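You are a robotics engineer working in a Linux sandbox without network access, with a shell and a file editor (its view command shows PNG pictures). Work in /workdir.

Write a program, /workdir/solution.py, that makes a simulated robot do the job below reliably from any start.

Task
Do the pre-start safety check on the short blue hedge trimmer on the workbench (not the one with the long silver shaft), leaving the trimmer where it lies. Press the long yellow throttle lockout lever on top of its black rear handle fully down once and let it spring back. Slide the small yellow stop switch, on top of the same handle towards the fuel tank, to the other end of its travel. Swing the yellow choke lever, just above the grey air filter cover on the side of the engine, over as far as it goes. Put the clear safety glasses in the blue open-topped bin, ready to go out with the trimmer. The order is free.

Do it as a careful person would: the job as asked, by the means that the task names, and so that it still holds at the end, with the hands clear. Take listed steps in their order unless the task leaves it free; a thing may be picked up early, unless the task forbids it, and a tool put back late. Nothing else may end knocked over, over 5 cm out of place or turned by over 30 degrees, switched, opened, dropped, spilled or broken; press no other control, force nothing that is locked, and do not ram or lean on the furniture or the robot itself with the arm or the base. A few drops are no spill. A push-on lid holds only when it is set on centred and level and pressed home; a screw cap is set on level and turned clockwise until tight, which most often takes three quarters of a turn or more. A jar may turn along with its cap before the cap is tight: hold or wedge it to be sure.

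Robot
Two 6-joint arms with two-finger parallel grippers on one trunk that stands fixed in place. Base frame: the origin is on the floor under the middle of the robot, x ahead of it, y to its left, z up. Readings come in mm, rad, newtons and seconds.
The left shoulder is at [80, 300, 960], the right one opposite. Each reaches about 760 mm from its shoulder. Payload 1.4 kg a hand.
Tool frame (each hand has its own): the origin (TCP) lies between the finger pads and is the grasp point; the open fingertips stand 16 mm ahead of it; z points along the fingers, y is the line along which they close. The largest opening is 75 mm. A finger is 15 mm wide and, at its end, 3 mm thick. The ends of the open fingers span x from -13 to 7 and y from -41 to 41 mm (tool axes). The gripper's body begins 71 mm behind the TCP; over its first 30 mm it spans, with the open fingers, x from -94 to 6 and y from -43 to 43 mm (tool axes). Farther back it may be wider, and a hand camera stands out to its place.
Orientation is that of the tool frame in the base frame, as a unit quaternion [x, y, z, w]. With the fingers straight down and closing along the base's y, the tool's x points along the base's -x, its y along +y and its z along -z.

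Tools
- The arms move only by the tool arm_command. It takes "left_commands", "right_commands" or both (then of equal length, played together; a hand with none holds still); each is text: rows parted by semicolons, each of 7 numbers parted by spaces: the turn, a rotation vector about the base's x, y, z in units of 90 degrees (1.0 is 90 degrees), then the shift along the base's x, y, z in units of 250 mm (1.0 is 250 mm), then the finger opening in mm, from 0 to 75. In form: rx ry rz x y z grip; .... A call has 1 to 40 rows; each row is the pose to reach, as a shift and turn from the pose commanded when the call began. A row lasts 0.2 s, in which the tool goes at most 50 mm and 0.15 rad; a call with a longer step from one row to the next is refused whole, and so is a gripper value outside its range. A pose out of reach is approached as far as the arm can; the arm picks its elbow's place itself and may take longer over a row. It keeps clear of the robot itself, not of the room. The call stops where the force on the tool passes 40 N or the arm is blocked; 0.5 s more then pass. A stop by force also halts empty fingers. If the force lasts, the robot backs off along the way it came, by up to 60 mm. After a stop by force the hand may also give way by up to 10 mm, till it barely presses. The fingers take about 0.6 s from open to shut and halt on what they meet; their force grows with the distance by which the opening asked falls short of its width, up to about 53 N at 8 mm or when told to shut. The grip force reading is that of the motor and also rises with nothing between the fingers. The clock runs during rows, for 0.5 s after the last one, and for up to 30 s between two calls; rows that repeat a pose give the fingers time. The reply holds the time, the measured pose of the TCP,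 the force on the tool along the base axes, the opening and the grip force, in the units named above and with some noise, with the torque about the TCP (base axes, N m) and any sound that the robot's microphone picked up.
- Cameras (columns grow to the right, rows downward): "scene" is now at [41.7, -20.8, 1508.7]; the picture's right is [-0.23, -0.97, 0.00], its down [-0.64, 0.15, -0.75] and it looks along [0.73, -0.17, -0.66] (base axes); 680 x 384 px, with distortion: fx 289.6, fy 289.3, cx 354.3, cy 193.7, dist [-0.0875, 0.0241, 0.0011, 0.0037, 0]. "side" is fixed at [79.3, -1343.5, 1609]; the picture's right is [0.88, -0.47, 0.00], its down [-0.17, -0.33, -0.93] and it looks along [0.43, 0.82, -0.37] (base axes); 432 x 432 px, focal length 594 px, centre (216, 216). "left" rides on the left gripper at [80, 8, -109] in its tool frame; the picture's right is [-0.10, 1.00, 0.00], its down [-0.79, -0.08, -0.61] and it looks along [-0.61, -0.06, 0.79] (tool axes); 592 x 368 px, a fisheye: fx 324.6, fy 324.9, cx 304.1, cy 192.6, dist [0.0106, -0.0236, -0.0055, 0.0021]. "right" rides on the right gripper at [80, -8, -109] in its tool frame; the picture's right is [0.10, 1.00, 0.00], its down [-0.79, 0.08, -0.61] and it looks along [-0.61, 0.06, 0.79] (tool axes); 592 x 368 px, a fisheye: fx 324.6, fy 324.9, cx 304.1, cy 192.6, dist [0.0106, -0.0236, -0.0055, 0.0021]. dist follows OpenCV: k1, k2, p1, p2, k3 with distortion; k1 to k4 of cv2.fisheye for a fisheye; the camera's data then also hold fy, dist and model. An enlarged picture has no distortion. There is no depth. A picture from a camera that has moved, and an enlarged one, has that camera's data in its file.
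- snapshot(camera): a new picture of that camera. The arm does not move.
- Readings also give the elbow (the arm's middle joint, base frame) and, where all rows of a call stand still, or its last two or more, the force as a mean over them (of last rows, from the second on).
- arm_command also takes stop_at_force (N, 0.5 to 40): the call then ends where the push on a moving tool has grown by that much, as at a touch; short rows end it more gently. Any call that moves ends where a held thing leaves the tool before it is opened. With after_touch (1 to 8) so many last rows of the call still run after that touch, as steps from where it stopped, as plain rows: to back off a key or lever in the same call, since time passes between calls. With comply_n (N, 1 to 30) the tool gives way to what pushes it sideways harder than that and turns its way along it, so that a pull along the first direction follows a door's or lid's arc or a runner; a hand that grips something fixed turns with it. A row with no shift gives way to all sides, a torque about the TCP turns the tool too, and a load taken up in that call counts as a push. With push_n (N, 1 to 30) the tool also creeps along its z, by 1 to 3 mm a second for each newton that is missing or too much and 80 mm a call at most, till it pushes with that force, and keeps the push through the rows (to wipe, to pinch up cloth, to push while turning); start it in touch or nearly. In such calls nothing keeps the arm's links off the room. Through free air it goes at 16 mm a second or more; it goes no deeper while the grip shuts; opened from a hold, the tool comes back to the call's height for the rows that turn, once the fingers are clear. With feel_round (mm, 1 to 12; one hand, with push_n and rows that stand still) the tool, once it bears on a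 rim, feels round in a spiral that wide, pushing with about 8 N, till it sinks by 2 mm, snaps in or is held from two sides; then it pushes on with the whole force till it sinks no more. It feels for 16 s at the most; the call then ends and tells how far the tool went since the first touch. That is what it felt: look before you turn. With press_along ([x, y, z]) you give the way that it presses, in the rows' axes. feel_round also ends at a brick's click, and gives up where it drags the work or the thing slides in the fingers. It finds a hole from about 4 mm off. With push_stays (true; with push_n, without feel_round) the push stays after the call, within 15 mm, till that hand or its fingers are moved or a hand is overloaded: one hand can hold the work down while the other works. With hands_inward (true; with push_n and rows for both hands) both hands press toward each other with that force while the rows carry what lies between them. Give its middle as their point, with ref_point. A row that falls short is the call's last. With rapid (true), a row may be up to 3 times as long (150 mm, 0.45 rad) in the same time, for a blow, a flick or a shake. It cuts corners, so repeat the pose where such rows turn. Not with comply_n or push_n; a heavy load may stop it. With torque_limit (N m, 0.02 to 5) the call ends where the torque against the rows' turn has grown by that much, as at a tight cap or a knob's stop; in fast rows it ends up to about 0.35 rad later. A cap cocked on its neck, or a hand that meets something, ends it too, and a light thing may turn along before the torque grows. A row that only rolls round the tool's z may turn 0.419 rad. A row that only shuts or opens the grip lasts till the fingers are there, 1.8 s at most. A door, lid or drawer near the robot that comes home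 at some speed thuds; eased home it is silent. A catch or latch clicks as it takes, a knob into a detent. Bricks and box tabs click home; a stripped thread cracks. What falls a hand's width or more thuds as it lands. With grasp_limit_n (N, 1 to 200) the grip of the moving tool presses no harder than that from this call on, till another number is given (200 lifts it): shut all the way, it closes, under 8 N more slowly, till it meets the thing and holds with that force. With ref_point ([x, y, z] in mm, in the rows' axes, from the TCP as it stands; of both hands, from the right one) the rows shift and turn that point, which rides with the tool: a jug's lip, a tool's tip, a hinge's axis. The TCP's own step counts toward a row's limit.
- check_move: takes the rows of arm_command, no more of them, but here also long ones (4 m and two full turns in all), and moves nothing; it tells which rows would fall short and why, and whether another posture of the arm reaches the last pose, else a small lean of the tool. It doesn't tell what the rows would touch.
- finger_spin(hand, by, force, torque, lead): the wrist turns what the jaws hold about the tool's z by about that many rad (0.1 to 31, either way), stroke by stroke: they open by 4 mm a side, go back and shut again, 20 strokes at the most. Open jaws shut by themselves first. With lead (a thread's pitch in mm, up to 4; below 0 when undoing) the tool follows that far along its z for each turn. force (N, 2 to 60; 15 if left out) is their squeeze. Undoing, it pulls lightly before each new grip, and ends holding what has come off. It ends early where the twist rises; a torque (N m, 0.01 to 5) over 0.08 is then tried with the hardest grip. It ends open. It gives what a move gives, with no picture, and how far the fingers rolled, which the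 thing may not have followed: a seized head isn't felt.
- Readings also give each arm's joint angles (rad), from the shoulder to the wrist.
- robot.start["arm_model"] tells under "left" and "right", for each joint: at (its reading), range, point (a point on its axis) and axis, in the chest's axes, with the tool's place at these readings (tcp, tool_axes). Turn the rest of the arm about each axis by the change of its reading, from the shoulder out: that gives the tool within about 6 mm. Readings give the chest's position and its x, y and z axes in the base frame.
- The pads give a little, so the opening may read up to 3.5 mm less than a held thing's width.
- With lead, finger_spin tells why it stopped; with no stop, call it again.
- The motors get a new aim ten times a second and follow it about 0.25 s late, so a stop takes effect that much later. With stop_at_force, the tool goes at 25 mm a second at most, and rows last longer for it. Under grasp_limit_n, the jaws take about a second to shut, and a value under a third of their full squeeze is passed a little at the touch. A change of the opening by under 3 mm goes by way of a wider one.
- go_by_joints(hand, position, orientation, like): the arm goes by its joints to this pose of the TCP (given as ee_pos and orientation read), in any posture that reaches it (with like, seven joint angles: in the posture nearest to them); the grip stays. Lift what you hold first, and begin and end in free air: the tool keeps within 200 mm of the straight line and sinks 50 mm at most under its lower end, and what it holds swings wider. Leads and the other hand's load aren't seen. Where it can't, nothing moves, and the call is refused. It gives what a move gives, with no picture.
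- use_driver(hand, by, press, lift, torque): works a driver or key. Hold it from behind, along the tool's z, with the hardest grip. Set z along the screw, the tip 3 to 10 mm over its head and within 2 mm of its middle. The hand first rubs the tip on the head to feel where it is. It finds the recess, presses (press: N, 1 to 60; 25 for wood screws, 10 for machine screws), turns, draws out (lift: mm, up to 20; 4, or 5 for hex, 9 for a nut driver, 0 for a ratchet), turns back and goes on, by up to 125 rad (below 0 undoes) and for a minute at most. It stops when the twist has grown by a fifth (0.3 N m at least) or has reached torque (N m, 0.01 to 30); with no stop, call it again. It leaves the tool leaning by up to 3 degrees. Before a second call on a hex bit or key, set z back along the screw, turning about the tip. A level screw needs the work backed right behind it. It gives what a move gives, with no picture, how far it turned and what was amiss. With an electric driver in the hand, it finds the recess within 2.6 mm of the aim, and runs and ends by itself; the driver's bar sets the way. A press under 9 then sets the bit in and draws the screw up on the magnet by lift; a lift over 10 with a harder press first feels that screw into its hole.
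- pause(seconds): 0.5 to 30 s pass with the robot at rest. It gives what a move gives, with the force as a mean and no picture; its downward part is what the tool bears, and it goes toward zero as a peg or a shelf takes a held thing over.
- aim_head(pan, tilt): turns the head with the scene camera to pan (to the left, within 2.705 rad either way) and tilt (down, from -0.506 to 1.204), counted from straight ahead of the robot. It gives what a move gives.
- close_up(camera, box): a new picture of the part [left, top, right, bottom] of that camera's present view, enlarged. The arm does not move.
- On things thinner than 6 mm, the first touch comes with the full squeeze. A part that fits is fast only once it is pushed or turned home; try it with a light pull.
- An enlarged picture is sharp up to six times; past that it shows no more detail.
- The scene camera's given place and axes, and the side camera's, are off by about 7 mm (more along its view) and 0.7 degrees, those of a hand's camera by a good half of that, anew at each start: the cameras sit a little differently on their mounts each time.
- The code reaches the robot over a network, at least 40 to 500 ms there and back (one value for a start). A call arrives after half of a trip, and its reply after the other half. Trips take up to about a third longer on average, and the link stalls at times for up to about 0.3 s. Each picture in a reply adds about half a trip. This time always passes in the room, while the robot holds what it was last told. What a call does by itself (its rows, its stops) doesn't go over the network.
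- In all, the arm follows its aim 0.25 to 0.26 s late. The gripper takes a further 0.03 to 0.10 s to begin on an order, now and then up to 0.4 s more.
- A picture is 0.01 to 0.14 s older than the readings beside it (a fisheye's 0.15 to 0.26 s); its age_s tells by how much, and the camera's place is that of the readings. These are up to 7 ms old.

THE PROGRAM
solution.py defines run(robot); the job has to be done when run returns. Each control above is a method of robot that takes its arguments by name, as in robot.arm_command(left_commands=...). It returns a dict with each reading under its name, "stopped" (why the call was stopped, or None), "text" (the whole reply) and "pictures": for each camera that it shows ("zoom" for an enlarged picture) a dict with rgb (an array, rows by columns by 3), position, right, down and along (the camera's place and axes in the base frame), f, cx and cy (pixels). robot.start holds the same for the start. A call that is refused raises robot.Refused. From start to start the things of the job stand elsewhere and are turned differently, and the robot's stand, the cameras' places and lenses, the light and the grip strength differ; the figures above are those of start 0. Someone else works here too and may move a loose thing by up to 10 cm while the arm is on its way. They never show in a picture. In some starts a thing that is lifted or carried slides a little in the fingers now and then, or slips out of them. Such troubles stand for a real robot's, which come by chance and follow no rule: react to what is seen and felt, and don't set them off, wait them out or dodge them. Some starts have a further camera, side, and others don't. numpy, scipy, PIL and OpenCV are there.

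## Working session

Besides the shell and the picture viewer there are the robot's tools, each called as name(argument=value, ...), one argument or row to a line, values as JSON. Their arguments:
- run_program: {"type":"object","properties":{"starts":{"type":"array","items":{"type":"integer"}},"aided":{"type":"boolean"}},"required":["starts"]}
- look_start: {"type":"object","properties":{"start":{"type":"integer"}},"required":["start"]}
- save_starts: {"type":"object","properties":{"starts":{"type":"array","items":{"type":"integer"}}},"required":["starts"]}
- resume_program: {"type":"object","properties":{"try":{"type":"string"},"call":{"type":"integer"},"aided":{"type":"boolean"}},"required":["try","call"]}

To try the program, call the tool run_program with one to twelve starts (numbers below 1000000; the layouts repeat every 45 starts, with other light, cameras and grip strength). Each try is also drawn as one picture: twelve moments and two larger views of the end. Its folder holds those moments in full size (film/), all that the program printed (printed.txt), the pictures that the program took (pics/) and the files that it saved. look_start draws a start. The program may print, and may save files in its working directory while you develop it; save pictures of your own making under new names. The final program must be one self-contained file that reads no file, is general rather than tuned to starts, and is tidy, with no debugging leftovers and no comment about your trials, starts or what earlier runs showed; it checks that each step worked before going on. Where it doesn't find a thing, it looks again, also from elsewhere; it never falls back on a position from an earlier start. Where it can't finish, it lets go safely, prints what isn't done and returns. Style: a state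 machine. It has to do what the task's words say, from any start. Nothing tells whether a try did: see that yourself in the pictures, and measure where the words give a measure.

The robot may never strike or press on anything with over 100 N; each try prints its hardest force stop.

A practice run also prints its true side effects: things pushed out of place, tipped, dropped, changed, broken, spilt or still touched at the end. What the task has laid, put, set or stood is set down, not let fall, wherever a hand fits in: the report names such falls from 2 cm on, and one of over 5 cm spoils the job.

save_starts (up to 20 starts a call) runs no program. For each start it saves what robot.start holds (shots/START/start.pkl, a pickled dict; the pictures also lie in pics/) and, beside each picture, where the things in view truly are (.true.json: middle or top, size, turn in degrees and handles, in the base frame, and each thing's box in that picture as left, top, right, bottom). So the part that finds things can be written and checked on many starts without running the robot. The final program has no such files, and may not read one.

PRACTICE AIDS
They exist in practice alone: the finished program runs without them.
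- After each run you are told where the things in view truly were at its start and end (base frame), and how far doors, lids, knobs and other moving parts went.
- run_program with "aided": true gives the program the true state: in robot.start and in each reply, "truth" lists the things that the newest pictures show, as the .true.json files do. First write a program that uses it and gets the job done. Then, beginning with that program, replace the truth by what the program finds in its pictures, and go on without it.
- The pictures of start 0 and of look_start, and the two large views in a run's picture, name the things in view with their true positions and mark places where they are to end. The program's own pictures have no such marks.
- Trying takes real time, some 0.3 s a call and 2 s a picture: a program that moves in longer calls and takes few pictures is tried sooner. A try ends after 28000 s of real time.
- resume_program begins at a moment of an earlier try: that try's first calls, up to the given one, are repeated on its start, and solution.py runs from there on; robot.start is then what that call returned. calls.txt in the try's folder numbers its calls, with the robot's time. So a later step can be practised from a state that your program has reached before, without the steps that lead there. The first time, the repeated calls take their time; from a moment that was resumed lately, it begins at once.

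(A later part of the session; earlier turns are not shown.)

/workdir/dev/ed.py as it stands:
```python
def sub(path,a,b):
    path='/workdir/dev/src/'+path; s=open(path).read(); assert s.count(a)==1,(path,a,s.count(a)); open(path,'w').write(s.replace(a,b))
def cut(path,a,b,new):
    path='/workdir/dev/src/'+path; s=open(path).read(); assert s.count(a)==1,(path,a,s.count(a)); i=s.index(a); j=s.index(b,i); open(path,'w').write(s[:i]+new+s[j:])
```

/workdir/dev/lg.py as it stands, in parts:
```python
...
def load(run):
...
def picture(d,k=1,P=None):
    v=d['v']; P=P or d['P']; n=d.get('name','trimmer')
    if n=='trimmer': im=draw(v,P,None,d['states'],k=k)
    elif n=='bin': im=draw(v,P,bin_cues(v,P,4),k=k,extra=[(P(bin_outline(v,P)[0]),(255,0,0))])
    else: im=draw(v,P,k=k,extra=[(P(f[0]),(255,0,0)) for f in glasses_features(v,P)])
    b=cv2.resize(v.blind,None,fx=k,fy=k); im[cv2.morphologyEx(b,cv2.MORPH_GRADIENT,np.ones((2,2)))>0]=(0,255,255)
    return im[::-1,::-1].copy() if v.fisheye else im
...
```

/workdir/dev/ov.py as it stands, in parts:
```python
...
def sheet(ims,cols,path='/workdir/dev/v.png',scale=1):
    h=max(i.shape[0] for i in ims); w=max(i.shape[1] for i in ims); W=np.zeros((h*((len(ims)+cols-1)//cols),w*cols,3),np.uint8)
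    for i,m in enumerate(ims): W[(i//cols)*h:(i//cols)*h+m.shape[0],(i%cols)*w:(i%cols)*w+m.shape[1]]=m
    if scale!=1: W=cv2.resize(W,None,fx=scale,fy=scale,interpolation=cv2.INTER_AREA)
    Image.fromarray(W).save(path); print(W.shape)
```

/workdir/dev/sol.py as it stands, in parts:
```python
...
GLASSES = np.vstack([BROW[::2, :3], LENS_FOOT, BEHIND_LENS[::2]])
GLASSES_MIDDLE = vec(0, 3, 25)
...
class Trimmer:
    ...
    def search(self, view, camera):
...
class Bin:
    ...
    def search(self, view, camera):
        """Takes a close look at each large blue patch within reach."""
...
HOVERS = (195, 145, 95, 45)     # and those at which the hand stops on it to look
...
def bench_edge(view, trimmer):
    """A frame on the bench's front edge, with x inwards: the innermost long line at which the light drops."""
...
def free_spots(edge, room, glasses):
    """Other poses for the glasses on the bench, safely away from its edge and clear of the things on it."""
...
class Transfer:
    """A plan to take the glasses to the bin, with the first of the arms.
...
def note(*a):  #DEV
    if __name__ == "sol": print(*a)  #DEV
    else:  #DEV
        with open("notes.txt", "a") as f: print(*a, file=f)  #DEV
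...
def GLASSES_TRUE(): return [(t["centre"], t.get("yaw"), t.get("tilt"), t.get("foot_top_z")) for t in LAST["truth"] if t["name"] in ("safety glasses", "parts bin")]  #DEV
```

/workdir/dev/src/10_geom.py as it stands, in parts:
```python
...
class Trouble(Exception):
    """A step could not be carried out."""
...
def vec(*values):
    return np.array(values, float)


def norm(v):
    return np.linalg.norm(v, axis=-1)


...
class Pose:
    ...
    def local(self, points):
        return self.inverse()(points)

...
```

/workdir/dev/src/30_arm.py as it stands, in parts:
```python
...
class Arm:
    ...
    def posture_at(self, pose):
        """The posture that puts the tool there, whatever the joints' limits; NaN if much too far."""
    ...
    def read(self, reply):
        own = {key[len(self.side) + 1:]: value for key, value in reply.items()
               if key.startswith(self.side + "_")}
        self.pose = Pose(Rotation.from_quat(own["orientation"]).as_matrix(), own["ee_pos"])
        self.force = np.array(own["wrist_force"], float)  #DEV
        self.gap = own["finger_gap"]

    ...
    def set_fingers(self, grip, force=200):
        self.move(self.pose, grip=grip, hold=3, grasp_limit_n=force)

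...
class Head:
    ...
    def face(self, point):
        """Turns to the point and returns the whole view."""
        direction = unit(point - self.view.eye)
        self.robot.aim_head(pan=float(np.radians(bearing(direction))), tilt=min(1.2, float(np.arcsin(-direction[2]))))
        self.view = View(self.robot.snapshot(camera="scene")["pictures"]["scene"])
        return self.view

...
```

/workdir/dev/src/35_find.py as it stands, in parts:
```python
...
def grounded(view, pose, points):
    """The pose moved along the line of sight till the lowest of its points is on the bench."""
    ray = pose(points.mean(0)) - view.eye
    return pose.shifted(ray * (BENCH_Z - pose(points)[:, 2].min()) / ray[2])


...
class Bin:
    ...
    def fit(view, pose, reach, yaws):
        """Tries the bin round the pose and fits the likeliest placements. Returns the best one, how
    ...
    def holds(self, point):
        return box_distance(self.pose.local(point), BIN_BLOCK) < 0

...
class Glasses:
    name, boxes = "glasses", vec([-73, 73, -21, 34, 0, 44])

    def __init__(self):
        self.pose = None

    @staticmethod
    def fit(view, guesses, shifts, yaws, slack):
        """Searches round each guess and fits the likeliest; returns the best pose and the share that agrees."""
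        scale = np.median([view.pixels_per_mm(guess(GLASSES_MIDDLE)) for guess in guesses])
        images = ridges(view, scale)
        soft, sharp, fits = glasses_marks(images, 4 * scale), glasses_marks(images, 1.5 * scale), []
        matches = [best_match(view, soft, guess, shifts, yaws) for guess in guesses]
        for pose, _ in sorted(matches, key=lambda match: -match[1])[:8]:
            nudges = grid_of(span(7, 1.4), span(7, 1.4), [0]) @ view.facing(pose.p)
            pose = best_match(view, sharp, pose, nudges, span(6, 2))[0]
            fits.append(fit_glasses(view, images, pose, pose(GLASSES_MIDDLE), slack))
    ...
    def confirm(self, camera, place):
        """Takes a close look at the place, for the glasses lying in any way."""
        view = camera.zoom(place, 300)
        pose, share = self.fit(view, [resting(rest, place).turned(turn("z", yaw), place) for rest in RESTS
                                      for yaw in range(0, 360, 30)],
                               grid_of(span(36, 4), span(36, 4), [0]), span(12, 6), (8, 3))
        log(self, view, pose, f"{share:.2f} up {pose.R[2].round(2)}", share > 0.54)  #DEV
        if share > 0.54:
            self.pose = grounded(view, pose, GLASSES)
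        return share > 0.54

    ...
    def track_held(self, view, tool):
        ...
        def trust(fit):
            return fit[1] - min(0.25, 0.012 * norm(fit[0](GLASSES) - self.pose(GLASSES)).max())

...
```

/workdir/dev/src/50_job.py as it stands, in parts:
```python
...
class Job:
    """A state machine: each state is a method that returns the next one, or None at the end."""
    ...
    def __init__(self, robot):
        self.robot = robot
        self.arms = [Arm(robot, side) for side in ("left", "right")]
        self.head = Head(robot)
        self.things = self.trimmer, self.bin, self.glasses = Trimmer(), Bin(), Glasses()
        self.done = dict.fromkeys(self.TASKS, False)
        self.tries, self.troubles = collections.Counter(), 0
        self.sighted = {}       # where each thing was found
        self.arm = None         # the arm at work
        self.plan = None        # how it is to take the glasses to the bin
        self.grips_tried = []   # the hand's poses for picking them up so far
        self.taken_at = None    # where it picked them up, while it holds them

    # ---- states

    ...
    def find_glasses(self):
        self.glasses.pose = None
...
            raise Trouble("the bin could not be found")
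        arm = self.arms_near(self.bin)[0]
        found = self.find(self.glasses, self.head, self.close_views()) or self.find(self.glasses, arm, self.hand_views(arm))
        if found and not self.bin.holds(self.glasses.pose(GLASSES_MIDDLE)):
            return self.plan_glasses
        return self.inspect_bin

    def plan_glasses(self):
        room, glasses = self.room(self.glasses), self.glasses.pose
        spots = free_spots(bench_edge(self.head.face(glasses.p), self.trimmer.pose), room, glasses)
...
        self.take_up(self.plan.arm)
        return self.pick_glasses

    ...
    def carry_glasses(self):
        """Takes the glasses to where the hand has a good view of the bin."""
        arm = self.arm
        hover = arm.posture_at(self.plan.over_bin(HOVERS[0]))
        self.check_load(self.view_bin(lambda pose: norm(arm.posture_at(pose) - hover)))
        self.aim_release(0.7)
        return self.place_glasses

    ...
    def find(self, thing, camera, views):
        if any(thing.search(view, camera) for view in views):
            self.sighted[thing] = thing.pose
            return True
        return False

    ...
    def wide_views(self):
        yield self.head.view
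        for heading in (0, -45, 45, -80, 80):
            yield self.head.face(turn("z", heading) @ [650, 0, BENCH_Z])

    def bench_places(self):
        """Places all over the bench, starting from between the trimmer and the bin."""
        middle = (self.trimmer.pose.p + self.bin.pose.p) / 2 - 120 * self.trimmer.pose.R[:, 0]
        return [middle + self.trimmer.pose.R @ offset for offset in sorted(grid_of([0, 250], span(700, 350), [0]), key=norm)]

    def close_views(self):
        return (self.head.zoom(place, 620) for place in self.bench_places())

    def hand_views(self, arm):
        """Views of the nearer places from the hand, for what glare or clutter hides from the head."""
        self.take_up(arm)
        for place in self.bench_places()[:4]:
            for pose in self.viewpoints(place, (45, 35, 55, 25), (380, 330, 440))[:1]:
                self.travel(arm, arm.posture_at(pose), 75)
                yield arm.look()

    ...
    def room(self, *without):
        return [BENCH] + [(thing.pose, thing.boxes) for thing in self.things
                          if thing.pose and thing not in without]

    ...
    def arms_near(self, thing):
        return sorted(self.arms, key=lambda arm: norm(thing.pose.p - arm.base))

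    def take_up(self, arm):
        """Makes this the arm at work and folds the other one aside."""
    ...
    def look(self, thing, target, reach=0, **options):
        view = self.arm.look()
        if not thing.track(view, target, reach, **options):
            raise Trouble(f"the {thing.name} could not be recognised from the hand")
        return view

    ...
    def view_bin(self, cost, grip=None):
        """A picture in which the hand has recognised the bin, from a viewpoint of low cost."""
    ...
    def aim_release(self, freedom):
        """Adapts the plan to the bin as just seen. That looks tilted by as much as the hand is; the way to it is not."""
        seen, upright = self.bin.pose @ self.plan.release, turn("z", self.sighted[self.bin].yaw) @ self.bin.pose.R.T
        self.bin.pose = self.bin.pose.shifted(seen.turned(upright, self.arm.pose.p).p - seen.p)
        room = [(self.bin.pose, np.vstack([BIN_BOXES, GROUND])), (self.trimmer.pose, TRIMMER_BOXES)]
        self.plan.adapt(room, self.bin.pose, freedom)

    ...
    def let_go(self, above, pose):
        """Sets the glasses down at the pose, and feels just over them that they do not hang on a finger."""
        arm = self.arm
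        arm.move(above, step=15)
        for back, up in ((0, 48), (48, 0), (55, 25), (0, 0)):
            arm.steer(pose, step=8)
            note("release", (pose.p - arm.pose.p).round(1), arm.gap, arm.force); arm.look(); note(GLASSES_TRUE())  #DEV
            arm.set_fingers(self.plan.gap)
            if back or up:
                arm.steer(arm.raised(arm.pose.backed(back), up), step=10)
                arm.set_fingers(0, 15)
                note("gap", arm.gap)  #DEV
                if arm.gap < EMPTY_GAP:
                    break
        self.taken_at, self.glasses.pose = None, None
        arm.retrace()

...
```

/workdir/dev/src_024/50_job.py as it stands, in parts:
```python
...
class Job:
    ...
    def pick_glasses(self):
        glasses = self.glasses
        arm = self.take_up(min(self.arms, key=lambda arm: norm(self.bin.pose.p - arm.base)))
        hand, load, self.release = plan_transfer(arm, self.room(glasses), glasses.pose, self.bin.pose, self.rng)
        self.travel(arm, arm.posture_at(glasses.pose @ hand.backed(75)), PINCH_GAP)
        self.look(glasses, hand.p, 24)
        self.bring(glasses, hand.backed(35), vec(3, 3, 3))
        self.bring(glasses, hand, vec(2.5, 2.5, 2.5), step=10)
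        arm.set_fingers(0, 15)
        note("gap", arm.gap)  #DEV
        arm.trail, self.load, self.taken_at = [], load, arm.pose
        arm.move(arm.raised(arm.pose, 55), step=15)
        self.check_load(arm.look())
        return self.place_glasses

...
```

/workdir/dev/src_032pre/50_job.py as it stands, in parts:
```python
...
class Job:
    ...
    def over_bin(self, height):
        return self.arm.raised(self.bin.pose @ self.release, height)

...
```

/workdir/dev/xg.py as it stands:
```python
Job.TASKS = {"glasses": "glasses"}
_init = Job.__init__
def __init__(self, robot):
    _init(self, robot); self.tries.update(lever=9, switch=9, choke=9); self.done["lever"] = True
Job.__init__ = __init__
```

View /workdir/dev/v.png

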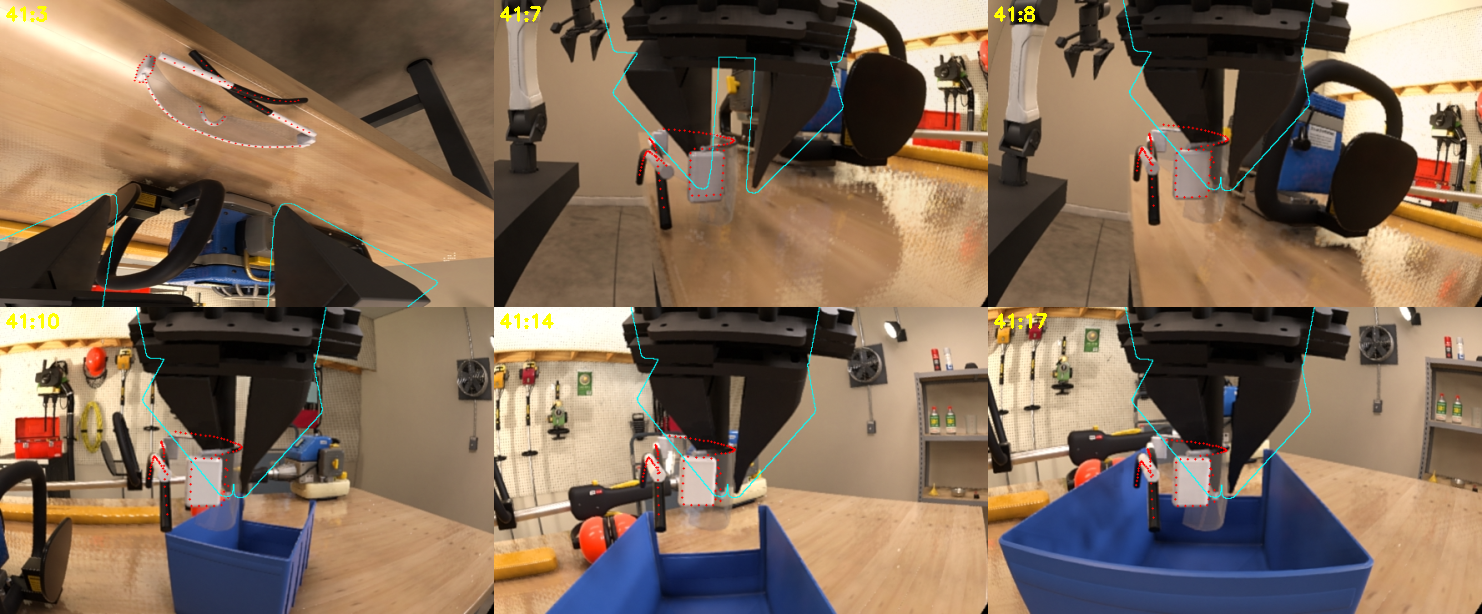

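```bash
cd /workdir/dev; python3 - <<'E'
from ed import *
sub('35_find.py',"return fit[1] - min(0.25, 0.012 * norm(fit[0](GLASSES) - self.pose(GLASSES)).max())","return fit[1] - np.interp(norm(fit[0](GLASSES) - self.pose(GLASSES)).max(), [8, 25], [0, 0.25])")
E
grep -c 'slipped' ../runs/0[23]*/printed.txt | grep -v ':0'; ls -d ../runs/0[23]* | wc -l; cat ../runs/0[23]*/printed.txt | grep Trouble | cut -c1-70 | sort | uniq -c | sort -rn; grep -l '~~' ../runs/0[23]*/notes.txt | tr '\n' ' '; cat xr.py | head -30
```

```text
82
     28 Trouble: the glasses could not be recognised from the hand.
     19 Trouble: the place is out of the right arm's reach.
     18 Trouble: row 1 steps farther than a row can; nothing moved.
     15 Trouble: the glasses are not seen in the bin.
     11 Trouble: the hand could not be lined up with the glasses.
      7 Trouble: there is no way to take the glasses to the bin.
      2 Trouble: the lockout lever was not seen to spring back.
      2 Trouble: the bin could not be recognised from the hand.
      1 Trouble: the right arm was stopped: stopped in row 8 (right hand): the
      1 Trouble: the right arm was stopped: stopped in row 4 (right hand): the
      1 Trouble: the right arm was stopped: stopped in row 3 (right hand): the
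      1 Trouble: the hand could not be lined up with the trimmer.
      1 <run_path>.Trouble: the hand could not be lined up
      1     raise Trouble("the hand could not be lined up")


def run(robot):
    arm = Arm(robot, "right"); arm.camera_shift = np.zeros(3); arm.grip = 0
    def tell(s):
        r = robot.snapshot(camera="scene"); LAST["truth"] = r["truth"]; print(s, arm.gap, arm.posture_at(arm.pose).round(), GLASSES_TRUE()[:1])
    tell("start"); arm.set_fingers(GAP); tell("open")
    for back, up in WAY:
        arm.move(arm.raised(arm.pose.backed(back), up), step=10); tell("out")
    arm.set_fingers(0, 15); tell("shut")
```

```bash
cd /workdir/dev; python3 - <<'E'
import glob,re
out=[]
for d in sorted(glob.glob('/workdir/runs/03[789]_*')):
    N=open(d+'/notes.txt').read(); t=re.search(r'L0 t \S+ \[ *(\d+)',N); e=re.findall(r'edge (\S+)',N)
    l=re.findall(r'load \S+ \[\(\[([-\d.]+), ([-\d.]+), ([-\d.]+)\]',N)
    if e and len(l)>5: out.append((d[-2:],*[f"{float(p[0])-int(t[1])-float(e[-1]):.0f}/{float(p[2])-941:.0f}" for p in l[-6:-3] ]) if '037' not in d else (d[-2:],*[f"{float(p[0])-int(t[1])-float(e[-1]):.0f}/{float(p[2])-941:.0f}" for p in l[-5:-2]]))
print(out)
E
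```

```text
[('34', '55/49', '-73/136', '124/214'), ('71', '51/61', '39/135', '203/196'), ('37', '70/62', '50/191', '113/201'), ('42', '36/58', '-50/189', '75/186'), ('43', '42/41', '44/140', '195/185'), ('45', '91/53', '3/187', '164/189'), ('85', '120/184', '-68/138', '147/175'), ('34', '31/41', '-16/162', '95/181'), ('41', '26/51', '77/198', '223/212'), ('85', '202/49', '99/176', '173/194')]
```

```bash
cd /workdir/dev; python3 - <<'E'
from ed import *
J='50_job.py'
cut(J,"        room, glasses = self.room(self.glasses), self.glasses.pose\n","        self.take_up(self.plan.arm)","""        room, glasses = self.room(self.glasses), self.glasses.pose
        self.edge = bench_edge(self.head.face(glasses.p), self.trimmer.pose)
        spots = free_spots(self.edge, room, glasses)
        self.plan = Transfer(self.arms_near(self.bin), room, glasses, self.bin.pose, spots, self.grips_tried)
""")
cut(J,'        """Takes the glasses to where the hand has',"        self.aim_release(0.7)",'''        """Takes the glasses to where the hand has a good view of the bin, keeping them over the bench if it can."""
        arm, plan = self.arm, self.plan
        hover = arm.posture_at(plan.over_bin(HOVERS[0]))

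        def cost(pose):
            return norm(arm.posture_at(pose) - hover) + 0.7 * max(0, 60 - self.edge.local(pose(plan.load.p))[0])

        self.check_load(self.view_bin(cost))
''')
sub(J,"        self.plan = None        # how","        self.edge = None        # a frame on the bench's front edge\n        self.plan = None        # how")
E
cat xg.py > xd.py; cat >> xd.py <<'E'
_cl = Job.check_load; N = [0]
def check_load(self, view):
    N[0] += 1
    if N[0] == 2:
        self.arm.set_fingers(30); self.arm.set_fingers(0, 15); view = self.arm.look(); note("DROPPED", GLASSES_TRUE()[:1])
    return _cl(self, view)
Job.check_load = check_load
E
./build.sh xd.py
```

```text
(no output)
```

run_program(
  starts=[42,34,37,48,50,53],
  aided=true,
)

```text
start 42: the program ran to its end; ended at 1035 s after 349 calls; force stops 0; side effects: safety glasses on the floor; trimmer lockout was not taken as far as it goes; trimmer choke was not taken as far as it goes; picture: runs/040_start42/film.png
truly, at the start (base frame, mm): short hedge trimmer throttle lockout lever middle [590.0, 206.0, 1046.0], turned to -0.0 degrees (shut 0.0, open 9.0); short hedge trimmer stop switch middle [590.0, 147.0, 1065.0], slid to -0.0 (shut 0.0, open 11.0); short hedge trimmer choke lever middle [528.0, -65.0, 1065.0], turned to 0.0 degrees (shut 0.0, open 45.0); safety glasses middle [427.0, -208.0, 941.0], turned -96.0 degrees; parts bin middle [487.0, -484.0, 982.0], turned -115.0 degrees; safety glasses right temple middle [450.0, -215.0, 947.0], turned to -0.0 degrees (shut 0.0, open 88.0); safety glasses left temple middle [458.0, -207.0, 947.0], turned to -0.0 degrees (shut 0.0, open 88.0); short hedge trimmer filter cover knob middle [486.0, -59.0, 1023.0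], turned to 0.0 degrees (shut 0.0, open 90.0); short hedge trimmer throttle trigger middle [590.0, 168.0, 1012.0], turned to -0.0 degrees (shut 0.0, open 22.0); short hedge trimmer spark plug boot middle [555.0, -134.0, 1036.0], turned to -0.0 degrees (shut 0.0, open 38.0); short hedge trimmer air filter cover middle [501.0, -59.0, 1024.0], turned to 0.0 degrees (shut 0.0, open 100.0); short hedge trimmer primer bulb middle [532.0, -6.0, 995.0], slid to -0.0 (shut 0.0, open 6.0); short hedge trimmer middle [592.0, 22.0, 1024.0], turned -90.0 degrees; short hedge trimmer fuel cap middle [590.0, 66.0, 1062.0], turned -90.0 degrees; short hedge trimmer starter handle middle [545.0, 31.0, 1123.0], slid to -0.0 (shut 0.0, open 450.0)
truly, at the end (base frame, mm): short hedge trimmer throttle lockout lever middle [590.0, 206.0, 1046.0], turned to -0.0 degrees (shut 0.0, open 9.0); short hedge trimmer stop switch middle [590.0, 147.0, 1065.0], slid to -0.0 (shut 0.0, open 11.0); short hedge trimmer choke lever middle [528.0, -65.0, 1065.0], turned to 0.0 degrees (shut 0.0, open 45.0); safety glasses middle [742.0, -894.0, 21.0], turned 110.0 degrees; parts bin middle [487.0, -484.0, 982.0], turned -115.0 degrees
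truly, parts that move: short hedge trimmer throttle lockout lever turns from 0 (shut) to 9 (open) degrees: -0 at the start, -0 to -0 on the way, -0 at the end; short hedge trimmer stop switch slides from 0 (shut) to 11 (open) mm: -0 at the start, -0 to -0 on the way, -0 at the end; short hedge trimmer choke lever turns from 0 (shut) to 45 (open) degrees: 0 at the start, 0 to 0 on the way, 0 at the end; safety glasses right temple turns from 0 (shut) to 88 (open) degrees: -0 at the start, -0 to 0.1 on the way, 0 at the end; safety glasses left temple turns from 0 (shut) to 88 (open) degrees: -0 at the start, -0 to -0 on the way, 0 at the end; short hedge trimmer filter cover knob turns from 0 (shut) to 90 (open) degrees: 0 at the start, 0 to 0 on the way, 0 at the end; short hedge trimmer throttle trigger turns from 0 (shut) to 22 (open) degrees: -0 at the start, -0 to -0 on the way, -0 at the end; short hedge trimmer spark plug boot turns from 0 (shut) to 38 (open) degrees: -0 at the start, -0 to -0 on the way, -0 at the end
Trouble: the glasses slipped out of the fingers.
Trouble: there is no way to take the glasses to the bin.
Trouble: there is no way to take the glasses to the bin.
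Trouble: there is no way to take the glasses to the bin.
Trouble: there is no way to take the glasses to the bin.
Trouble: the glasses could not be recognised from the hand.
Trouble: there is no way to take the glasses to the bin.
Trouble: there is no way to take the glasses to the bin.
Not done: glasses.

start 34: the program ran to its end; ended at 1122 s after 365 calls; force stops 0; side effects: safety glasses on the floor; trimmer lockout was not taken as far as it goes; trimmer choke was not taken as far as it goes; picture: runs/040_start34/film.png
truly, at the start (base frame, mm): short hedge trimmer throttle lockout lever middle [640.0, 173.0, 1046.0], turned to -0.0 degrees (shut 0.0, open 9.0); short hedge trimmer stop switch middle [640.0, 114.0, 1065.0], slid to -0.0 (shut 0.0, open 11.0); short hedge trimmer choke lever middle [578.0, -98.0, 1065.0], turned to 0.0 degrees (shut 0.0, open 45.0); safety glasses middle [457.0, -208.0, 941.0], turned 86.0 degrees; parts bin middle [559.0, -546.0, 982.0], turned -138.0 degrees; safety glasses left temple middle [426.0, -210.0, 947.0], turned to -0.0 degrees (shut 0.0, open 88.0); safety glasses right temple middle [433.0, -202.0, 947.0], turned to -0.0 degrees (shut 0.0, open 88.0); short hedge trimmer filter cover knob middle [536.0, -92.0, 1023.0], turned to 0.0 degrees (shut 0.0, open 90.0); short hedge trimmer air filter cover middle [551.0, -92.0, 1024.0], turned to 0.0 degrees (shut 0.0, open 100.0); short hedge trimmer spark plug boot middle [605.0, -167.0, 1036.0], turned to -0.0 degrees (shut 0.0, open 38.0); short hedge trimmer throttle trigger middle [640.0, 135.0, 1012.0], turned to -0.0 degrees (shut 0.0, open 22.0); short hedge trimmer primer bulb middle [582.0, -39.0, 995.0], slid to -0.0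 (shut 0.0, open 6.0); short hedge trimmer middle [642.0, -11.0, 1024.0], turned -90.0 degrees
truly, at the end (base frame, mm): short hedge trimmer throttle lockout lever middle [640.0, 173.0, 1046.0], turned to -0.0 degrees (shut 0.0, open 9.0); short hedge trimmer stop switch middle [640.0, 114.0, 1065.0], slid to -0.0 (shut 0.0, open 11.0); short hedge trimmer choke lever middle [578.0, -98.0, 1065.0], turned to 0.0 degrees (shut 0.0, open 45.0); safety glasses middle [305.0, -826.0, 21.0], turned 171.0 degrees; parts bin middle [572.0, -623.0, 982.0], turned -138.0 degrees
truly, parts that move: short hedge trimmer throttle lockout lever turns from 0 (shut) to 9 (open) degrees: -0 at the start, -0 to -0 on the way, -0 at the end; short hedge trimmer stop switch slides from 0 (shut) to 11 (open) mm: -0 at the start, -0 to -0 on the way, -0 at the end; short hedge trimmer choke lever turns from 0 (shut) to 45 (open) degrees: 0 at the start, 0 to 0 on the way, 0 at the end; safety glasses left temple turns from 0 (shut) to 88 (open) degrees: -0 at the start, -0 to 2.2 on the way, 1.8 at the end; safety glasses right temple turns from 0 (shut) to 88 (open) degrees: -0 at the start, -0 to 0.8 on the way, 0.4 at the end; short hedge trimmer filter cover knob turns from 0 (shut) to 90 (open) degrees: 0 at the start, 0 to 0 on the way, 0 at the end; short hedge trimmer air filter cover turns from 0 (shut) to 100 (open) degrees: 0 at the start, 0 to 0 on the way, 0 at the end; short hedge trimmer spark plug boot turns from 0 (shut) to 38 (open) degrees: -0 at the start, -0 to -0 on the way, -0 at the end
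Trouble: the glasses slipped out of the fingers.
Trouble: the glasses are not seen in the bin.
Trouble: the glasses are not seen in the bin.
Trouble: the glasses are not seen in the bin.
Trouble: there is no way to take the glasses to the bin.
Trouble: the glasses are not seen in the bin.
Trouble: the glasses are not seen in the bin.
Trouble: the glasses are not seen in the bin.
Not done: glasses.

start 37: the program ran to its end; ended at 227 s after 117 calls; force stops 0; side effects: trimmer lockout was not taken as far as it goes; trimmer choke was not taken as far as it goes; picture: runs/040_start37/film.png
truly, at the start (base frame, mm): short hedge trimmer throttle lockout lever middle [590.0, 357.0, 1046.0], turned to -0.0 degrees (shut 0.0, open 9.0); short hedge trimmer stop switch middle [590.0, 298.0, 1065.0], slid to -0.0 (shut 0.0, open 11.0); short hedge trimmer choke lever middle [528.0, 86.0, 1065.0], turned to 0.0 degrees (shut 0.0, open 45.0); safety glasses middle [429.0, -16.0, 941.0], turned -80.0 degrees; parts bin middle [525.0, -313.0, 982.0], turned 53.0 degrees; short hedge trimmer primer bulb middle [532.0, 145.0, 995.0], slid to -0.0 (shut 0.0, open 6.0); short hedge trimmer filter cover knob middle [486.0, 92.0, 1023.0], turned to 0.0 degrees (shut 0.0, open 90.0); short hedge trimmer throttle trigger middle [590.0, 319.0, 1012.0], turned to -0.0 degrees (shut 0.0, open 22.0); short hedge trimmer air filter cover middle [501.0, 92.0, 1024.0], turned to 0.0 degrees (shut 0.0, open 100.0); safety glasses left temple middle [459.0, -6.0, 947.0], turned to -0.0 degrees (shut 0.0, open 88.0); short hedge trimmer fuel cap middle [590.0, 217.0, 1062.0], turned -90.0 degrees; safety glasses right temple middle [453.0, -16.0, 947.0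], turned to -0.0 degrees (shut 0.0, open 88.0); short hedge trimmer starter handle middle [545.0, 182.0, 1123.0], slid to -0.0 (shut 0.0, open 450.0); short hedge trimmer middle [592.0, 173.0, 1024.0], turned -90.0 degrees; short hedge trimmer spark plug boot middle [555.0, 17.0, 1036.0], turned to -0.0 degrees (shut 0.0, open 38.0)
truly, at the end (base frame, mm): short hedge trimmer throttle lockout lever middle [590.0, 357.0, 1046.0], turned to -0.0 degrees (shut 0.0, open 9.0); short hedge trimmer stop switch middle [590.0, 298.0, 1065.0], slid to -0.0 (shut 0.0, open 11.0); short hedge trimmer choke lever middle [528.0, 86.0, 1065.0], turned to 0.0 degrees (shut 0.0, open 45.0); safety glasses middle [542.0, -317.0, 945.0], turned 109.0 degrees; parts bin middle [525.0, -313.0, 982.0], turned 53.0 degrees
truly, parts that move: short hedge trimmer throttle lockout lever turns from 0 (shut) to 9 (open) degrees: -0 at the start, -0 to -0 on the way, -0 at the end; short hedge trimmer stop switch slides from 0 (shut) to 11 (open) mm: -0 at the start, -0 to -0 on the way, -0 at the end; short hedge trimmer choke lever turns from 0 (shut) to 45 (open) degrees: 0 at the start, 0 to 0 on the way, 0 at the end; short hedge trimmer primer bulb slides from 0 (shut) to 6 (open) mm: -0 at the start, -0 to -0 on the way, -0 at the end; short hedge trimmer filter cover knob turns from 0 (shut) to 90 (open) degrees: 0 at the start, 0 to 0 on the way, 0 at the end; short hedge trimmer throttle trigger turns from 0 (shut) to 22 (open) degrees: -0 at the start, -0 to -0 on the way, -0 at the end; short hedge trimmer air filter cover turns from 0 (shut) to 100 (open) degrees: 0 at the start, 0 to 0 on the way, 0 at the end; safety glasses left temple turns from 0 (shut) to 88 (open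) degrees: -0 at the start, -0 to 0.3 on the way, 0.3 at the end
Trouble: the glasses slipped out of the fingers.
Trouble: the glasses could not be recognised from the hand.
The whole job is done.

start 48: the program ran to its end; ended at 87 s after 42 calls; force stops 0; side effects: safety glasses was dropped, not set down; trimmer lockout was not taken as far as it goes; trimmer choke was not taken as far as it goes; safety glasses was let fall 18 cm into its place; picture: runs/040_start48/film.png
truly, at the start (base frame, mm): short hedge trimmer throttle lockout lever middle [590.0, 341.0, 1046.0], turned to -0.0 degrees (shut 0.0, open 9.0); short hedge trimmer stop switch middle [590.0, 282.0, 1065.0], slid to -0.0 (shut 0.0, open 11.0); short hedge trimmer choke lever middle [528.0, 70.0, 1065.0], turned to 0.0 degrees (shut 0.0, open 45.0); safety glasses middle [431.0, -153.0, 941.0], turned 175.0 degrees; parts bin middle [494.0, -311.0, 982.0], turned -108.0 degrees; short hedge trimmer throttle trigger middle [590.0, 303.0, 1012.0], turned to -0.0 degrees (shut 0.0, open 22.0); short hedge trimmer primer bulb middle [532.0, 129.0, 995.0], slid to -0.0 (shut 0.0, open 6.0); short hedge trimmer filter cover knob middle [486.0, 76.0, 1023.0], turned to 0.0 degrees (shut 0.0, open 90.0); short hedge trimmer starter handle middle [545.0, 166.0, 1123.0], slid to -0.0 (shut 0.0, open 450.0); short hedge trimmer air filter cover middle [501.0, 76.0, 1024.0], turned to 0.0 degrees (shut 0.0, open 100.0); short hedge trimmer fuel cap middle [590.0, 201.0, 1062.0], turned -90.0 degrees; safety glasses left temple middle [433.0, -184.0, 947.0], turned to -0.0 degrees (shut 0.0, open 88.0); safety glasses right temple middle [425.0, -177.0, 947.0], turned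 to -0.0 degrees (shut 0.0, open 88.0); short hedge trimmer middle [592.0, 157.0, 1024.0], turned -90.0 degrees; short hedge trimmer spark plug boot middle [555.0, 1.0, 1036.0], turned to -0.0 degrees (shut 0.0, open 38.0)
truly, at the end (base frame, mm): short hedge trimmer throttle lockout lever middle [590.0, 341.0, 1046.0], turned to -0.0 degrees (shut 0.0, open 9.0); short hedge trimmer stop switch middle [590.0, 282.0, 1065.0], slid to -0.0 (shut 0.0, open 11.0); short hedge trimmer choke lever middle [528.0, 70.0, 1065.0], turned to 0.0 degrees (shut 0.0, open 45.0); safety glasses middle [473.0, -273.0, 944.0], turned -39.0 degrees; parts bin middle [494.0, -311.0, 982.0], turned -108.0 degrees; safety glasses left temple middle [465.0, -273.0, 975.0], turned to -0.0 degrees (shut 0.0, open 88.0); safety glasses right temple middle [472.0, -279.0, 969.0], turned to -0.0 degrees (shut 0.0, open 88.0)
truly, parts that move: short hedge trimmer throttle lockout lever turns from 0 (shut) to 9 (open) degrees: -0 at the start, -0 to -0 on the way, -0 at the end; short hedge trimmer stop switch slides from 0 (shut) to 11 (open) mm: -0 at the start, -0 to -0 on the way, -0 at the end; short hedge trimmer choke lever turns from 0 (shut) to 45 (open) degrees: 0 at the start, 0 to 0 on the way, 0 at the end; short hedge trimmer throttle trigger turns from 0 (shut) to 22 (open) degrees: -0 at the start, -0 to -0 on the way, -0 at the end; short hedge trimmer primer bulb slides from 0 (shut) to 6 (open) mm: -0 at the start, -0 to -0 on the way, -0 at the end; short hedge trimmer filter cover knob turns from 0 (shut) to 90 (open) degrees: 0 at the start, 0 to 0 on the way, 0 at the end; short hedge trimmer starter handle slides from 0 (shut) to 450 (open) mm: -0 at the start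, -0 to -0 on the way, -0 at the end; short hedge trimmer air filter cover turns from 0 (shut) to 100 (open) degrees: 0 at the start, 0 to 0 on the way, 0 at the end
Trouble: the glasses slipped out of the fingers.
The whole job is done.

start 50: the program ran to its end; ended at 1051 s after 357 calls; force stops 0; side effects: safety glasses on the floor; trimmer lockout was not taken as far as it goes; trimmer choke was not taken as far as it goes; picture: runs/040_start50/film.png
truly, at the start (base frame, mm): short hedge trimmer throttle lockout lever middle [590.0, 172.0, 1046.0], turned to -0.0 degrees (shut 0.0, open 9.0); short hedge trimmer stop switch middle [590.0, 113.0, 1065.0], slid to -0.0 (shut 0.0, open 11.0); short hedge trimmer choke lever middle [528.0, -99.0, 1065.0], turned to 0.0 degrees (shut 0.0, open 45.0); safety glasses middle [410.0, -226.0, 941.0], turned -67.0 degrees; parts bin middle [545.0, -572.0, 982.0], turned -12.0 degrees; safety glasses right temple middle [433.0, -221.0, 947.0], turned to -0.0 degrees (shut 0.0, open 88.0); safety glasses left temple middle [436.0, -210.0, 947.0], turned to -0.0 degrees (shut 0.0, open 88.0); short hedge trimmer throttle trigger middle [590.0, 134.0, 1012.0], turned to -0.0 degrees (shut 0.0, open 22.0); short hedge trimmer spark plug boot middle [555.0, -168.0, 1036.0], turned to -0.0 degrees (shut 0.0, open 38.0); short hedge trimmer filter cover knob middle [486.0, -93.0, 1023.0], turned to 0.0 degrees (shut 0.0, open 90.0); short hedge trimmer air filter cover middle [501.0, -93.0, 1024.0], turned to 0.0 degrees (shut 0.0, open 100.0); short hedge trimmer primer bulb middle [532.0, -40.0, 995.0], slid to -0.0 (shut 0.0, open 6.0); short hedge trimmer fuel cap middle [590.0, 32.0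, 1062.0], turned -90.0 degrees; short hedge trimmer middle [592.0, -12.0, 1024.0], turned -90.0 degrees
truly, at the end (base frame, mm): short hedge trimmer throttle lockout lever middle [590.0, 172.0, 1046.0], turned to -0.0 degrees (shut 0.0, open 9.0); short hedge trimmer stop switch middle [590.0, 113.0, 1065.0], slid to -0.0 (shut 0.0, open 11.0); short hedge trimmer choke lever middle [528.0, -99.0, 1065.0], turned to 0.0 degrees (shut 0.0, open 45.0); safety glasses middle [-700.0, 288.0, 21.0], turned 3.0 degrees; parts bin middle [545.0, -572.0, 982.0], turned -12.0 degrees
truly, parts that move: short hedge trimmer throttle lockout lever turns from 0 (shut) to 9 (open) degrees: -0 at the start, -0 to -0 on the way, -0 at the end; short hedge trimmer stop switch slides from 0 (shut) to 11 (open) mm: -0 at the start, -0 to -0 on the way, -0 at the end; short hedge trimmer choke lever turns from 0 (shut) to 45 (open) degrees: 0 at the start, 0 to 0 on the way, 0 at the end; safety glasses right temple turns from 0 (shut) to 88 (open) degrees: -0 at the start, -0 to -0 on the way, -0 at the end; safety glasses left temple turns from 0 (shut) to 88 (open) degrees: -0 at the start, -0 to -0 on the way, -0 at the end; short hedge trimmer throttle trigger turns from 0 (shut) to 22 (open) degrees: -0 at the start, -0 to -0 on the way, -0 at the end; short hedge trimmer spark plug boot turns from 0 (shut) to 38 (open) degrees: -0 at the start, -0 to -0 on the way, -0 at the end; short hedge trimmer filter cover knob turns from 0 (shut) to 90 (open) degrees: 0 at the start, 0 to 0 on the way, 0 at the end
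Trouble: the glasses slipped out of the fingers.
Trouble: the glasses are not seen in the bin.
Trouble: the glasses are not seen in the bin.
Trouble: the glasses are not seen in the bin.
Trouble: the glasses are not seen in the bin.
Trouble: there is no way to take the glasses to the bin.
Trouble: the glasses are not seen in the bin.
Trouble: the glasses are not seen in the bin.
Not done: glasses.

start 53: the program ran to its end; ended at 124 s after 74 calls; force stops 0; side effects: trimmer lockout was not taken as far as it goes; trimmer choke was not taken as far as it goes; picture: runs/040_start53/film.png
truly, at the start (base frame, mm): short hedge trimmer throttle lockout lever middle [590.0, 305.0, 1046.0], turned to -0.0 degrees (shut 0.0, open 9.0); short hedge trimmer stop switch middle [590.0, 246.0, 1065.0], slid to -0.0 (shut 0.0, open 11.0); short hedge trimmer choke lever middle [528.0, 34.0, 1065.0], turned to 0.0 degrees (shut 0.0, open 45.0); safety glasses middle [412.0, -128.0, 941.0], turned 61.0 degrees; parts bin middle [621.0, -302.0, 982.0], turned 151.0 degrees; safety glasses left temple middle [383.0, -117.0, 947.0], turned to -0.0 degrees (shut 0.0, open 88.0); safety glasses right temple middle [393.0, -112.0, 947.0], turned to 0.0 degrees (shut 0.0, open 88.0); short hedge trimmer throttle trigger middle [590.0, 267.0, 1012.0], turned to -0.0 degrees (shut 0.0, open 22.0); short hedge trimmer primer bulb middle [532.0, 93.0, 995.0], slid to -0.0 (shut 0.0, open 6.0); short hedge trimmer filter cover knob middle [486.0, 40.0, 1023.0], turned to 0.0 degrees (shut 0.0, open 90.0); short hedge trimmer air filter cover middle [501.0, 40.0, 1024.0], turned to 0.0 degrees (shut 0.0, open 100.0); short hedge trimmer fuel cap middle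 [590.0, 165.0, 1062.0], turned -90.0 degrees; short hedge trimmer starter handle middle [545.0, 130.0, 1123.0], slid to -0.0 (shut 0.0, open 450.0); short hedge trimmer spark plug boot middle [555.0, -35.0, 1036.0], turned to -0.0 degrees (shut 0.0, open 38.0); short hedge trimmer middle [592.0, 121.0, 1024.0], turned -90.0 degrees
truly, at the end (base frame, mm): short hedge trimmer throttle lockout lever middle [590.0, 305.0, 1046.0], turned to -0.0 degrees (shut 0.0, open 9.0); short hedge trimmer stop switch middle [590.0, 246.0, 1065.0], slid to -0.0 (shut 0.0, open 11.0); short hedge trimmer choke lever middle [528.0, 34.0, 1065.0], turned to 0.0 degrees (shut 0.0, open 45.0); safety glasses middle [605.0, -312.0, 945.0], turned -170.0 degrees; parts bin middle [621.0, -302.0, 982.0], turned 151.0 degrees
truly, parts that move: short hedge trimmer throttle lockout lever turns from 0 (shut) to 9 (open) degrees: -0 at the start, -0 to -0 on the way, -0 at the end; short hedge trimmer stop switch slides from 0 (shut) to 11 (open) mm: -0 at the start, -0 to -0 on the way, -0 at the end; short hedge trimmer choke lever turns from 0 (shut) to 45 (open) degrees: 0 at the start, 0 to 0 on the way, 0 at the end; safety glasses left temple turns from 0 (shut) to 88 (open) degrees: -0 at the start, -0 to 6.8 on the way, 1.2 at the end; safety glasses right temple turns from 0 (shut) to 88 (open) degrees: 0 at the start, 0 to 5.9 on the way, 1.7 at the end; short hedge trimmer throttle trigger turns from 0 (shut) to 22 (open) degrees: -0 at the start, -0 to -0 on the way, -0 at the end; short hedge trimmer primer bulb slides from 0 (shut) to 6 (open) mm: -0 at the start, -0 to -0 on the way, -0 at the end; short hedge trimmer filter cover knob turns from 0 (shut) to 90 (open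) degrees: 0 at the start, 0 to 0 on the way, 0 at the end
Trouble: the glasses slipped out of the fingers.
The whole job is done.
```

```bash
cd /workdir/dev; for s in 42 34 50 37 53 48; do f=../runs/040_start$s/notes.txt; echo "== $s $(grep -m1 'L0 t' $f | cut -c1-40) $(grep -m1 edge $f)"; grep -m2 '  load' $f | cut -c1-70; grep -m1 DROPPED $f; grep ' up \[' $f | grep -v LOST | head -6 | cut -c1-70 | tr '\n' '|'; echo; done
```

```text
== 42  L0 t 111/115 [599  67 920] -1 -0.0 -0.0 edge -216.0 0.25
  load 3.8 [([424.0, -209.0, 1001.0], -96.0, 19, [970.0, 1031.0]), ([4
  load 0.0 [([742.0, -894.0, 21.0], 110.0, 0, [0.0, 43.0]), ([487.0, -
DROPPED [([742.0, -894.0, 21.0], 110.0, 0, [0.0, 43.0])]
 L3 g 0.88 up [-0.02 -0.01  1.  ] [ 436 -205  913] -96| L69 g 0.55 up [ 0.01 -1.   -0.01] [ 618 -524  948] -31| L130 g 0.61 up [-0.01 -1.    0.  ] [ 617 -522  949] -31| L194 g 0.55 up [ 0.03 -1.   -0.01] [ 620 -524  947] -31| L256 g 0.55 up [ 0.03 -1.   -0.01] [ 618 -523  946] -31| L316 g 0.56 up [-0.01 -0.04  1.  ] [ 749 -438  925] 152|
== 34  L0 t 106/110 [648  32 928] 0 -0.0 -0.0  edge -220.0 0.29
  load 3.7 [([457.0, -206.0, 988.0], 84.0, 17, [959.0, 1016.0]), ([559
  load 0.3 [([305.0, -826.0, 21.0], 171.0, 180, [0.0, 43.0]), ([559.0,
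DROPPED [([305.0, -826.0, 21.0], 171.0, 180, [0.0, 43.0])]
 L3 g 0.83 up [ 0.   -0.02  1.  ] [ 472 -211  919] 86| L262 g 0.55 up [-0.06 -0.99  0.15] [ 617 -815  940] -41|
== 50  L0 t 118/118 [602  34 920] 0 -0.0 -0.0  edge -216.0 0.3
  load 3.6 [([408.0, -226.0, 999.0], -69.0, 18, [970.0, 1027.0]), ([54
  load 0.1 [([-700.0, 288.0, 21.0], 3.0, 0, [0.0, 43.0]), ([545.0, -57
DROPPED [([-700.0, 288.0, 21.0], 3.0, 0, [0.0, 43.0])]
 L3 g 0.78 up [-0.01 -0.01  1.  ] [ 425 -225  914] -67| L330 g 0.59 up [ 0.   -1.   -0.01] [633 129 952] 95|
== 37  L0 t 104/107 [593 229 948] -0 -0.0 -0.0 edge -220.0 0.3
  load 3.7 [([426.0, -16.0, 996.0], -79.0, 7, [969.0, 1024.0]), ([525.
  load 0.1 [([483.0, -458.0, 941.0], -107.0, 180, [920.0, 963.0]), ([5
DROPPED [([483.0, -458.0, 941.0], -107.0, 180, [920.0, 963.0])]
 L3 g 0.88 up [-0.02  0.01  1.  ] [439  -3 933] -80| L31 g 0.60 up [ 0.01 -0.05 -1.  ] [ 507 -461  968] -110| L52 g 0.58 up [ 0.02 -0.05 -1.  ] [ 508 -464  967] -111|
== 53  L0 t 111/115 [585 160 925] 0 -0.0 -0.0  edge -216.0 0.29
  load 4.3 [([415.0, -131.0, 993.0], 61.0, 18, [959.0, 1028.0]), ([621
  load 0.1 [([443.0, -362.0, 941.0], 85.0, 0, [920.0, 963.0]), ([621.0
DROPPED [([443.0, -362.0, 941.0], 85.0, 0, [920.0, 963.0])]
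 L3 g 0.82 up [-0.03 -0.    1.  ] [ 411 -134  924] 60| L12 g 0.77 up [-0.01 -0.01  1.  ] [ 444 -369  924] 85|
== 48  L0 t 90/94 [594 200 927] -0 -0.0 -0.0 0 edge -220.0 0.26
  load 3.7 [([428.0, -153.0, 989.0], 175.0, 8, [959.0, 1020.0]), ([494
  load 0.1 [([473.0, -273.0, 944.0], -39.0, 90, [920.0, 969.0]), ([494
DROPPED [([473.0, -273.0, 944.0], -39.0, 90, [920.0, 969.0])]
 L3 g 0.74 up [ 0.   -0.02  1.  ] [ 437 -152  921] 175| L14 g 0.58 up [ 0.07  1.   -0.  ] [ 498 -261  936] -40|
```

```bash
cd /workdir/dev; python3 - <<'E'
from lg import *
ims=[]
for s in (42,34,50):
    L=load(f'040_start{s}')
    i=next(i for i,e in enumerate(L) if e['name']=='bin' and e['T'])
    print(s,i,L[i]['T'].p.round(),[ (k,v['centre']) for k,v in L[i]['tr'].items() if k in('safety glasses','parts bin')])
    ims.append(cv2.resize(picture(L[i]),(494,307)))
    import glob
    ims.append(cv2.resize(cv2.imread(sorted(glob.glob(f'/workdir/runs/040_start{s}/pics/*scene.png'))[1])[...,::-1].copy(),(494,307)))
sheet(ims[::2]+ims[1::2],3)
E
```

```text
42 8 [ 390. -431. 1127.] [('safety glasses', [403.0, -447.0, 1135.0]), ('parts bin', [487.0, -484.0, 982.0])]
34 8 [ 462. -423. 1128.] [('safety glasses', [478.0, -414.0, 1120.0]), ('parts bin', [559.0, -546.0, 982.0])]
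50 8 [ 428. -521. 1100.] [('safety glasses', [428.0, -485.0, 1097.0]), ('parts bin', [545.0, -572.0, 982.0])]
(614, 1482, 3)
```

View /workdir/dev/v.png

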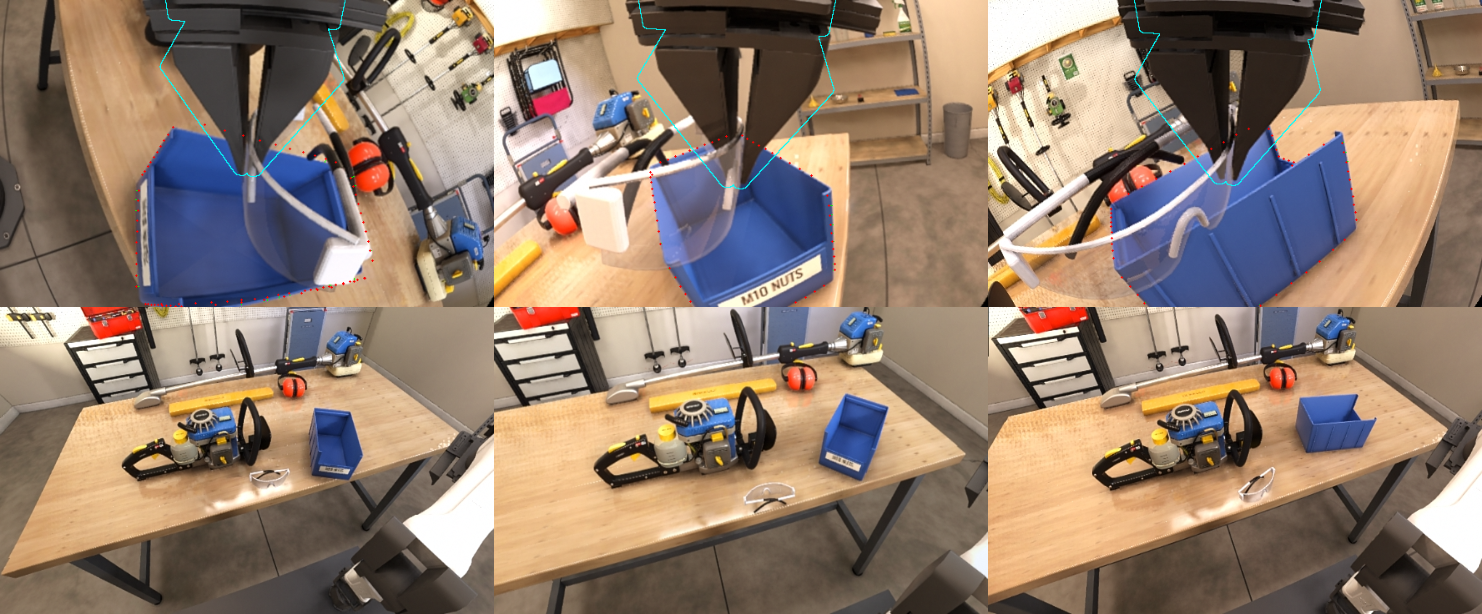

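```bash
cd /workdir/dev; python3 - <<'E'
from ed import *
F='35_find.py';J='50_job.py'
sub(F,'''    name, boxes = "glasses", vec([-73, 73, -21, 34, 0, 44])

    def __init__(self):
        self.pose = None
''','''    name, boxes = "glasses", vec([-73, 73, -21, 34, 0, 44])

    def __init__(self):
        self.forget()

    def forget(self):
        self.pose, self.likeness = None, 0.52
''')
sub(F,'"""Takes a close look at the place, for the glasses lying in any way."""','"""Takes a close look at the place, for the glasses lying in any way, and keeps the best match so far."""')
sub(F,""", share > 0.54)  #DEV
        if share > 0.54:
            self.pose = grounded(view, pose, GLASSES)
        return share > 0.54""",""", share > 0.63)  #DEV
        if share > self.likeness:
            self.pose, self.likeness = grounded(view, pose, GLASSES), share
        return share > 0.63""")
cut(J,"        self.glasses.pose = None\n        if not self.find(self.bin","            return self.plan_glasses","""        glasses = self.glasses
        glasses.forget()
        if not self.find(self.bin, self.head, self.wide_views()):
            raise Trouble("the bin could not be found")
        if not self.find(glasses, self.head, self.close_views()):
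            arm = self.take_up(self.arms_near(self.bin)[0])
            self.find(glasses, arm, self.hand_views(arm))
        if glasses.pose and not self.bin.holds(glasses.pose(GLASSES_MIDDLE)):
""")
sub(J,"        self.take_up(arm)\n        for place in self.bench_places()[:4]","        for place in self.bench_places()[:4]")
sub(J,"        self.taken_at, self.glasses.pose = None, None\n","        self.taken_at = None\n        self.glasses.forget()\n")
E
./build.sh; cp -r src src_040; sed -n '/def find_glasses/,/def pick_glasses/p' src/50_job.py
```

```text
    def find_glasses(self):
        glasses = self.glasses
        glasses.forget()
        if not self.find(self.bin, self.head, self.wide_views()):
            raise Trouble("the bin could not be found")
        if not self.find(glasses, self.head, self.close_views()):
            arm = self.take_up(self.arms_near(self.bin)[0])
            self.find(glasses, arm, self.hand_views(arm))
        if glasses.pose and not self.bin.holds(glasses.pose(GLASSES_MIDDLE)):
            return self.plan_glasses
        return self.inspect_bin

    def plan_glasses(self):
        room, glasses = self.room(self.glasses), self.glasses.pose
        self.edge = bench_edge(self.head.face(glasses.p), self.trimmer.pose)
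        spots = free_spots(self.edge, room, glasses)
        self.plan = Transfer(self.arms_near(self.bin), room, glasses, self.bin.pose, spots, self.grips_tried)
        self.take_up(self.plan.arm)
        return self.pick_glasses

    def pick_glasses(self):
```

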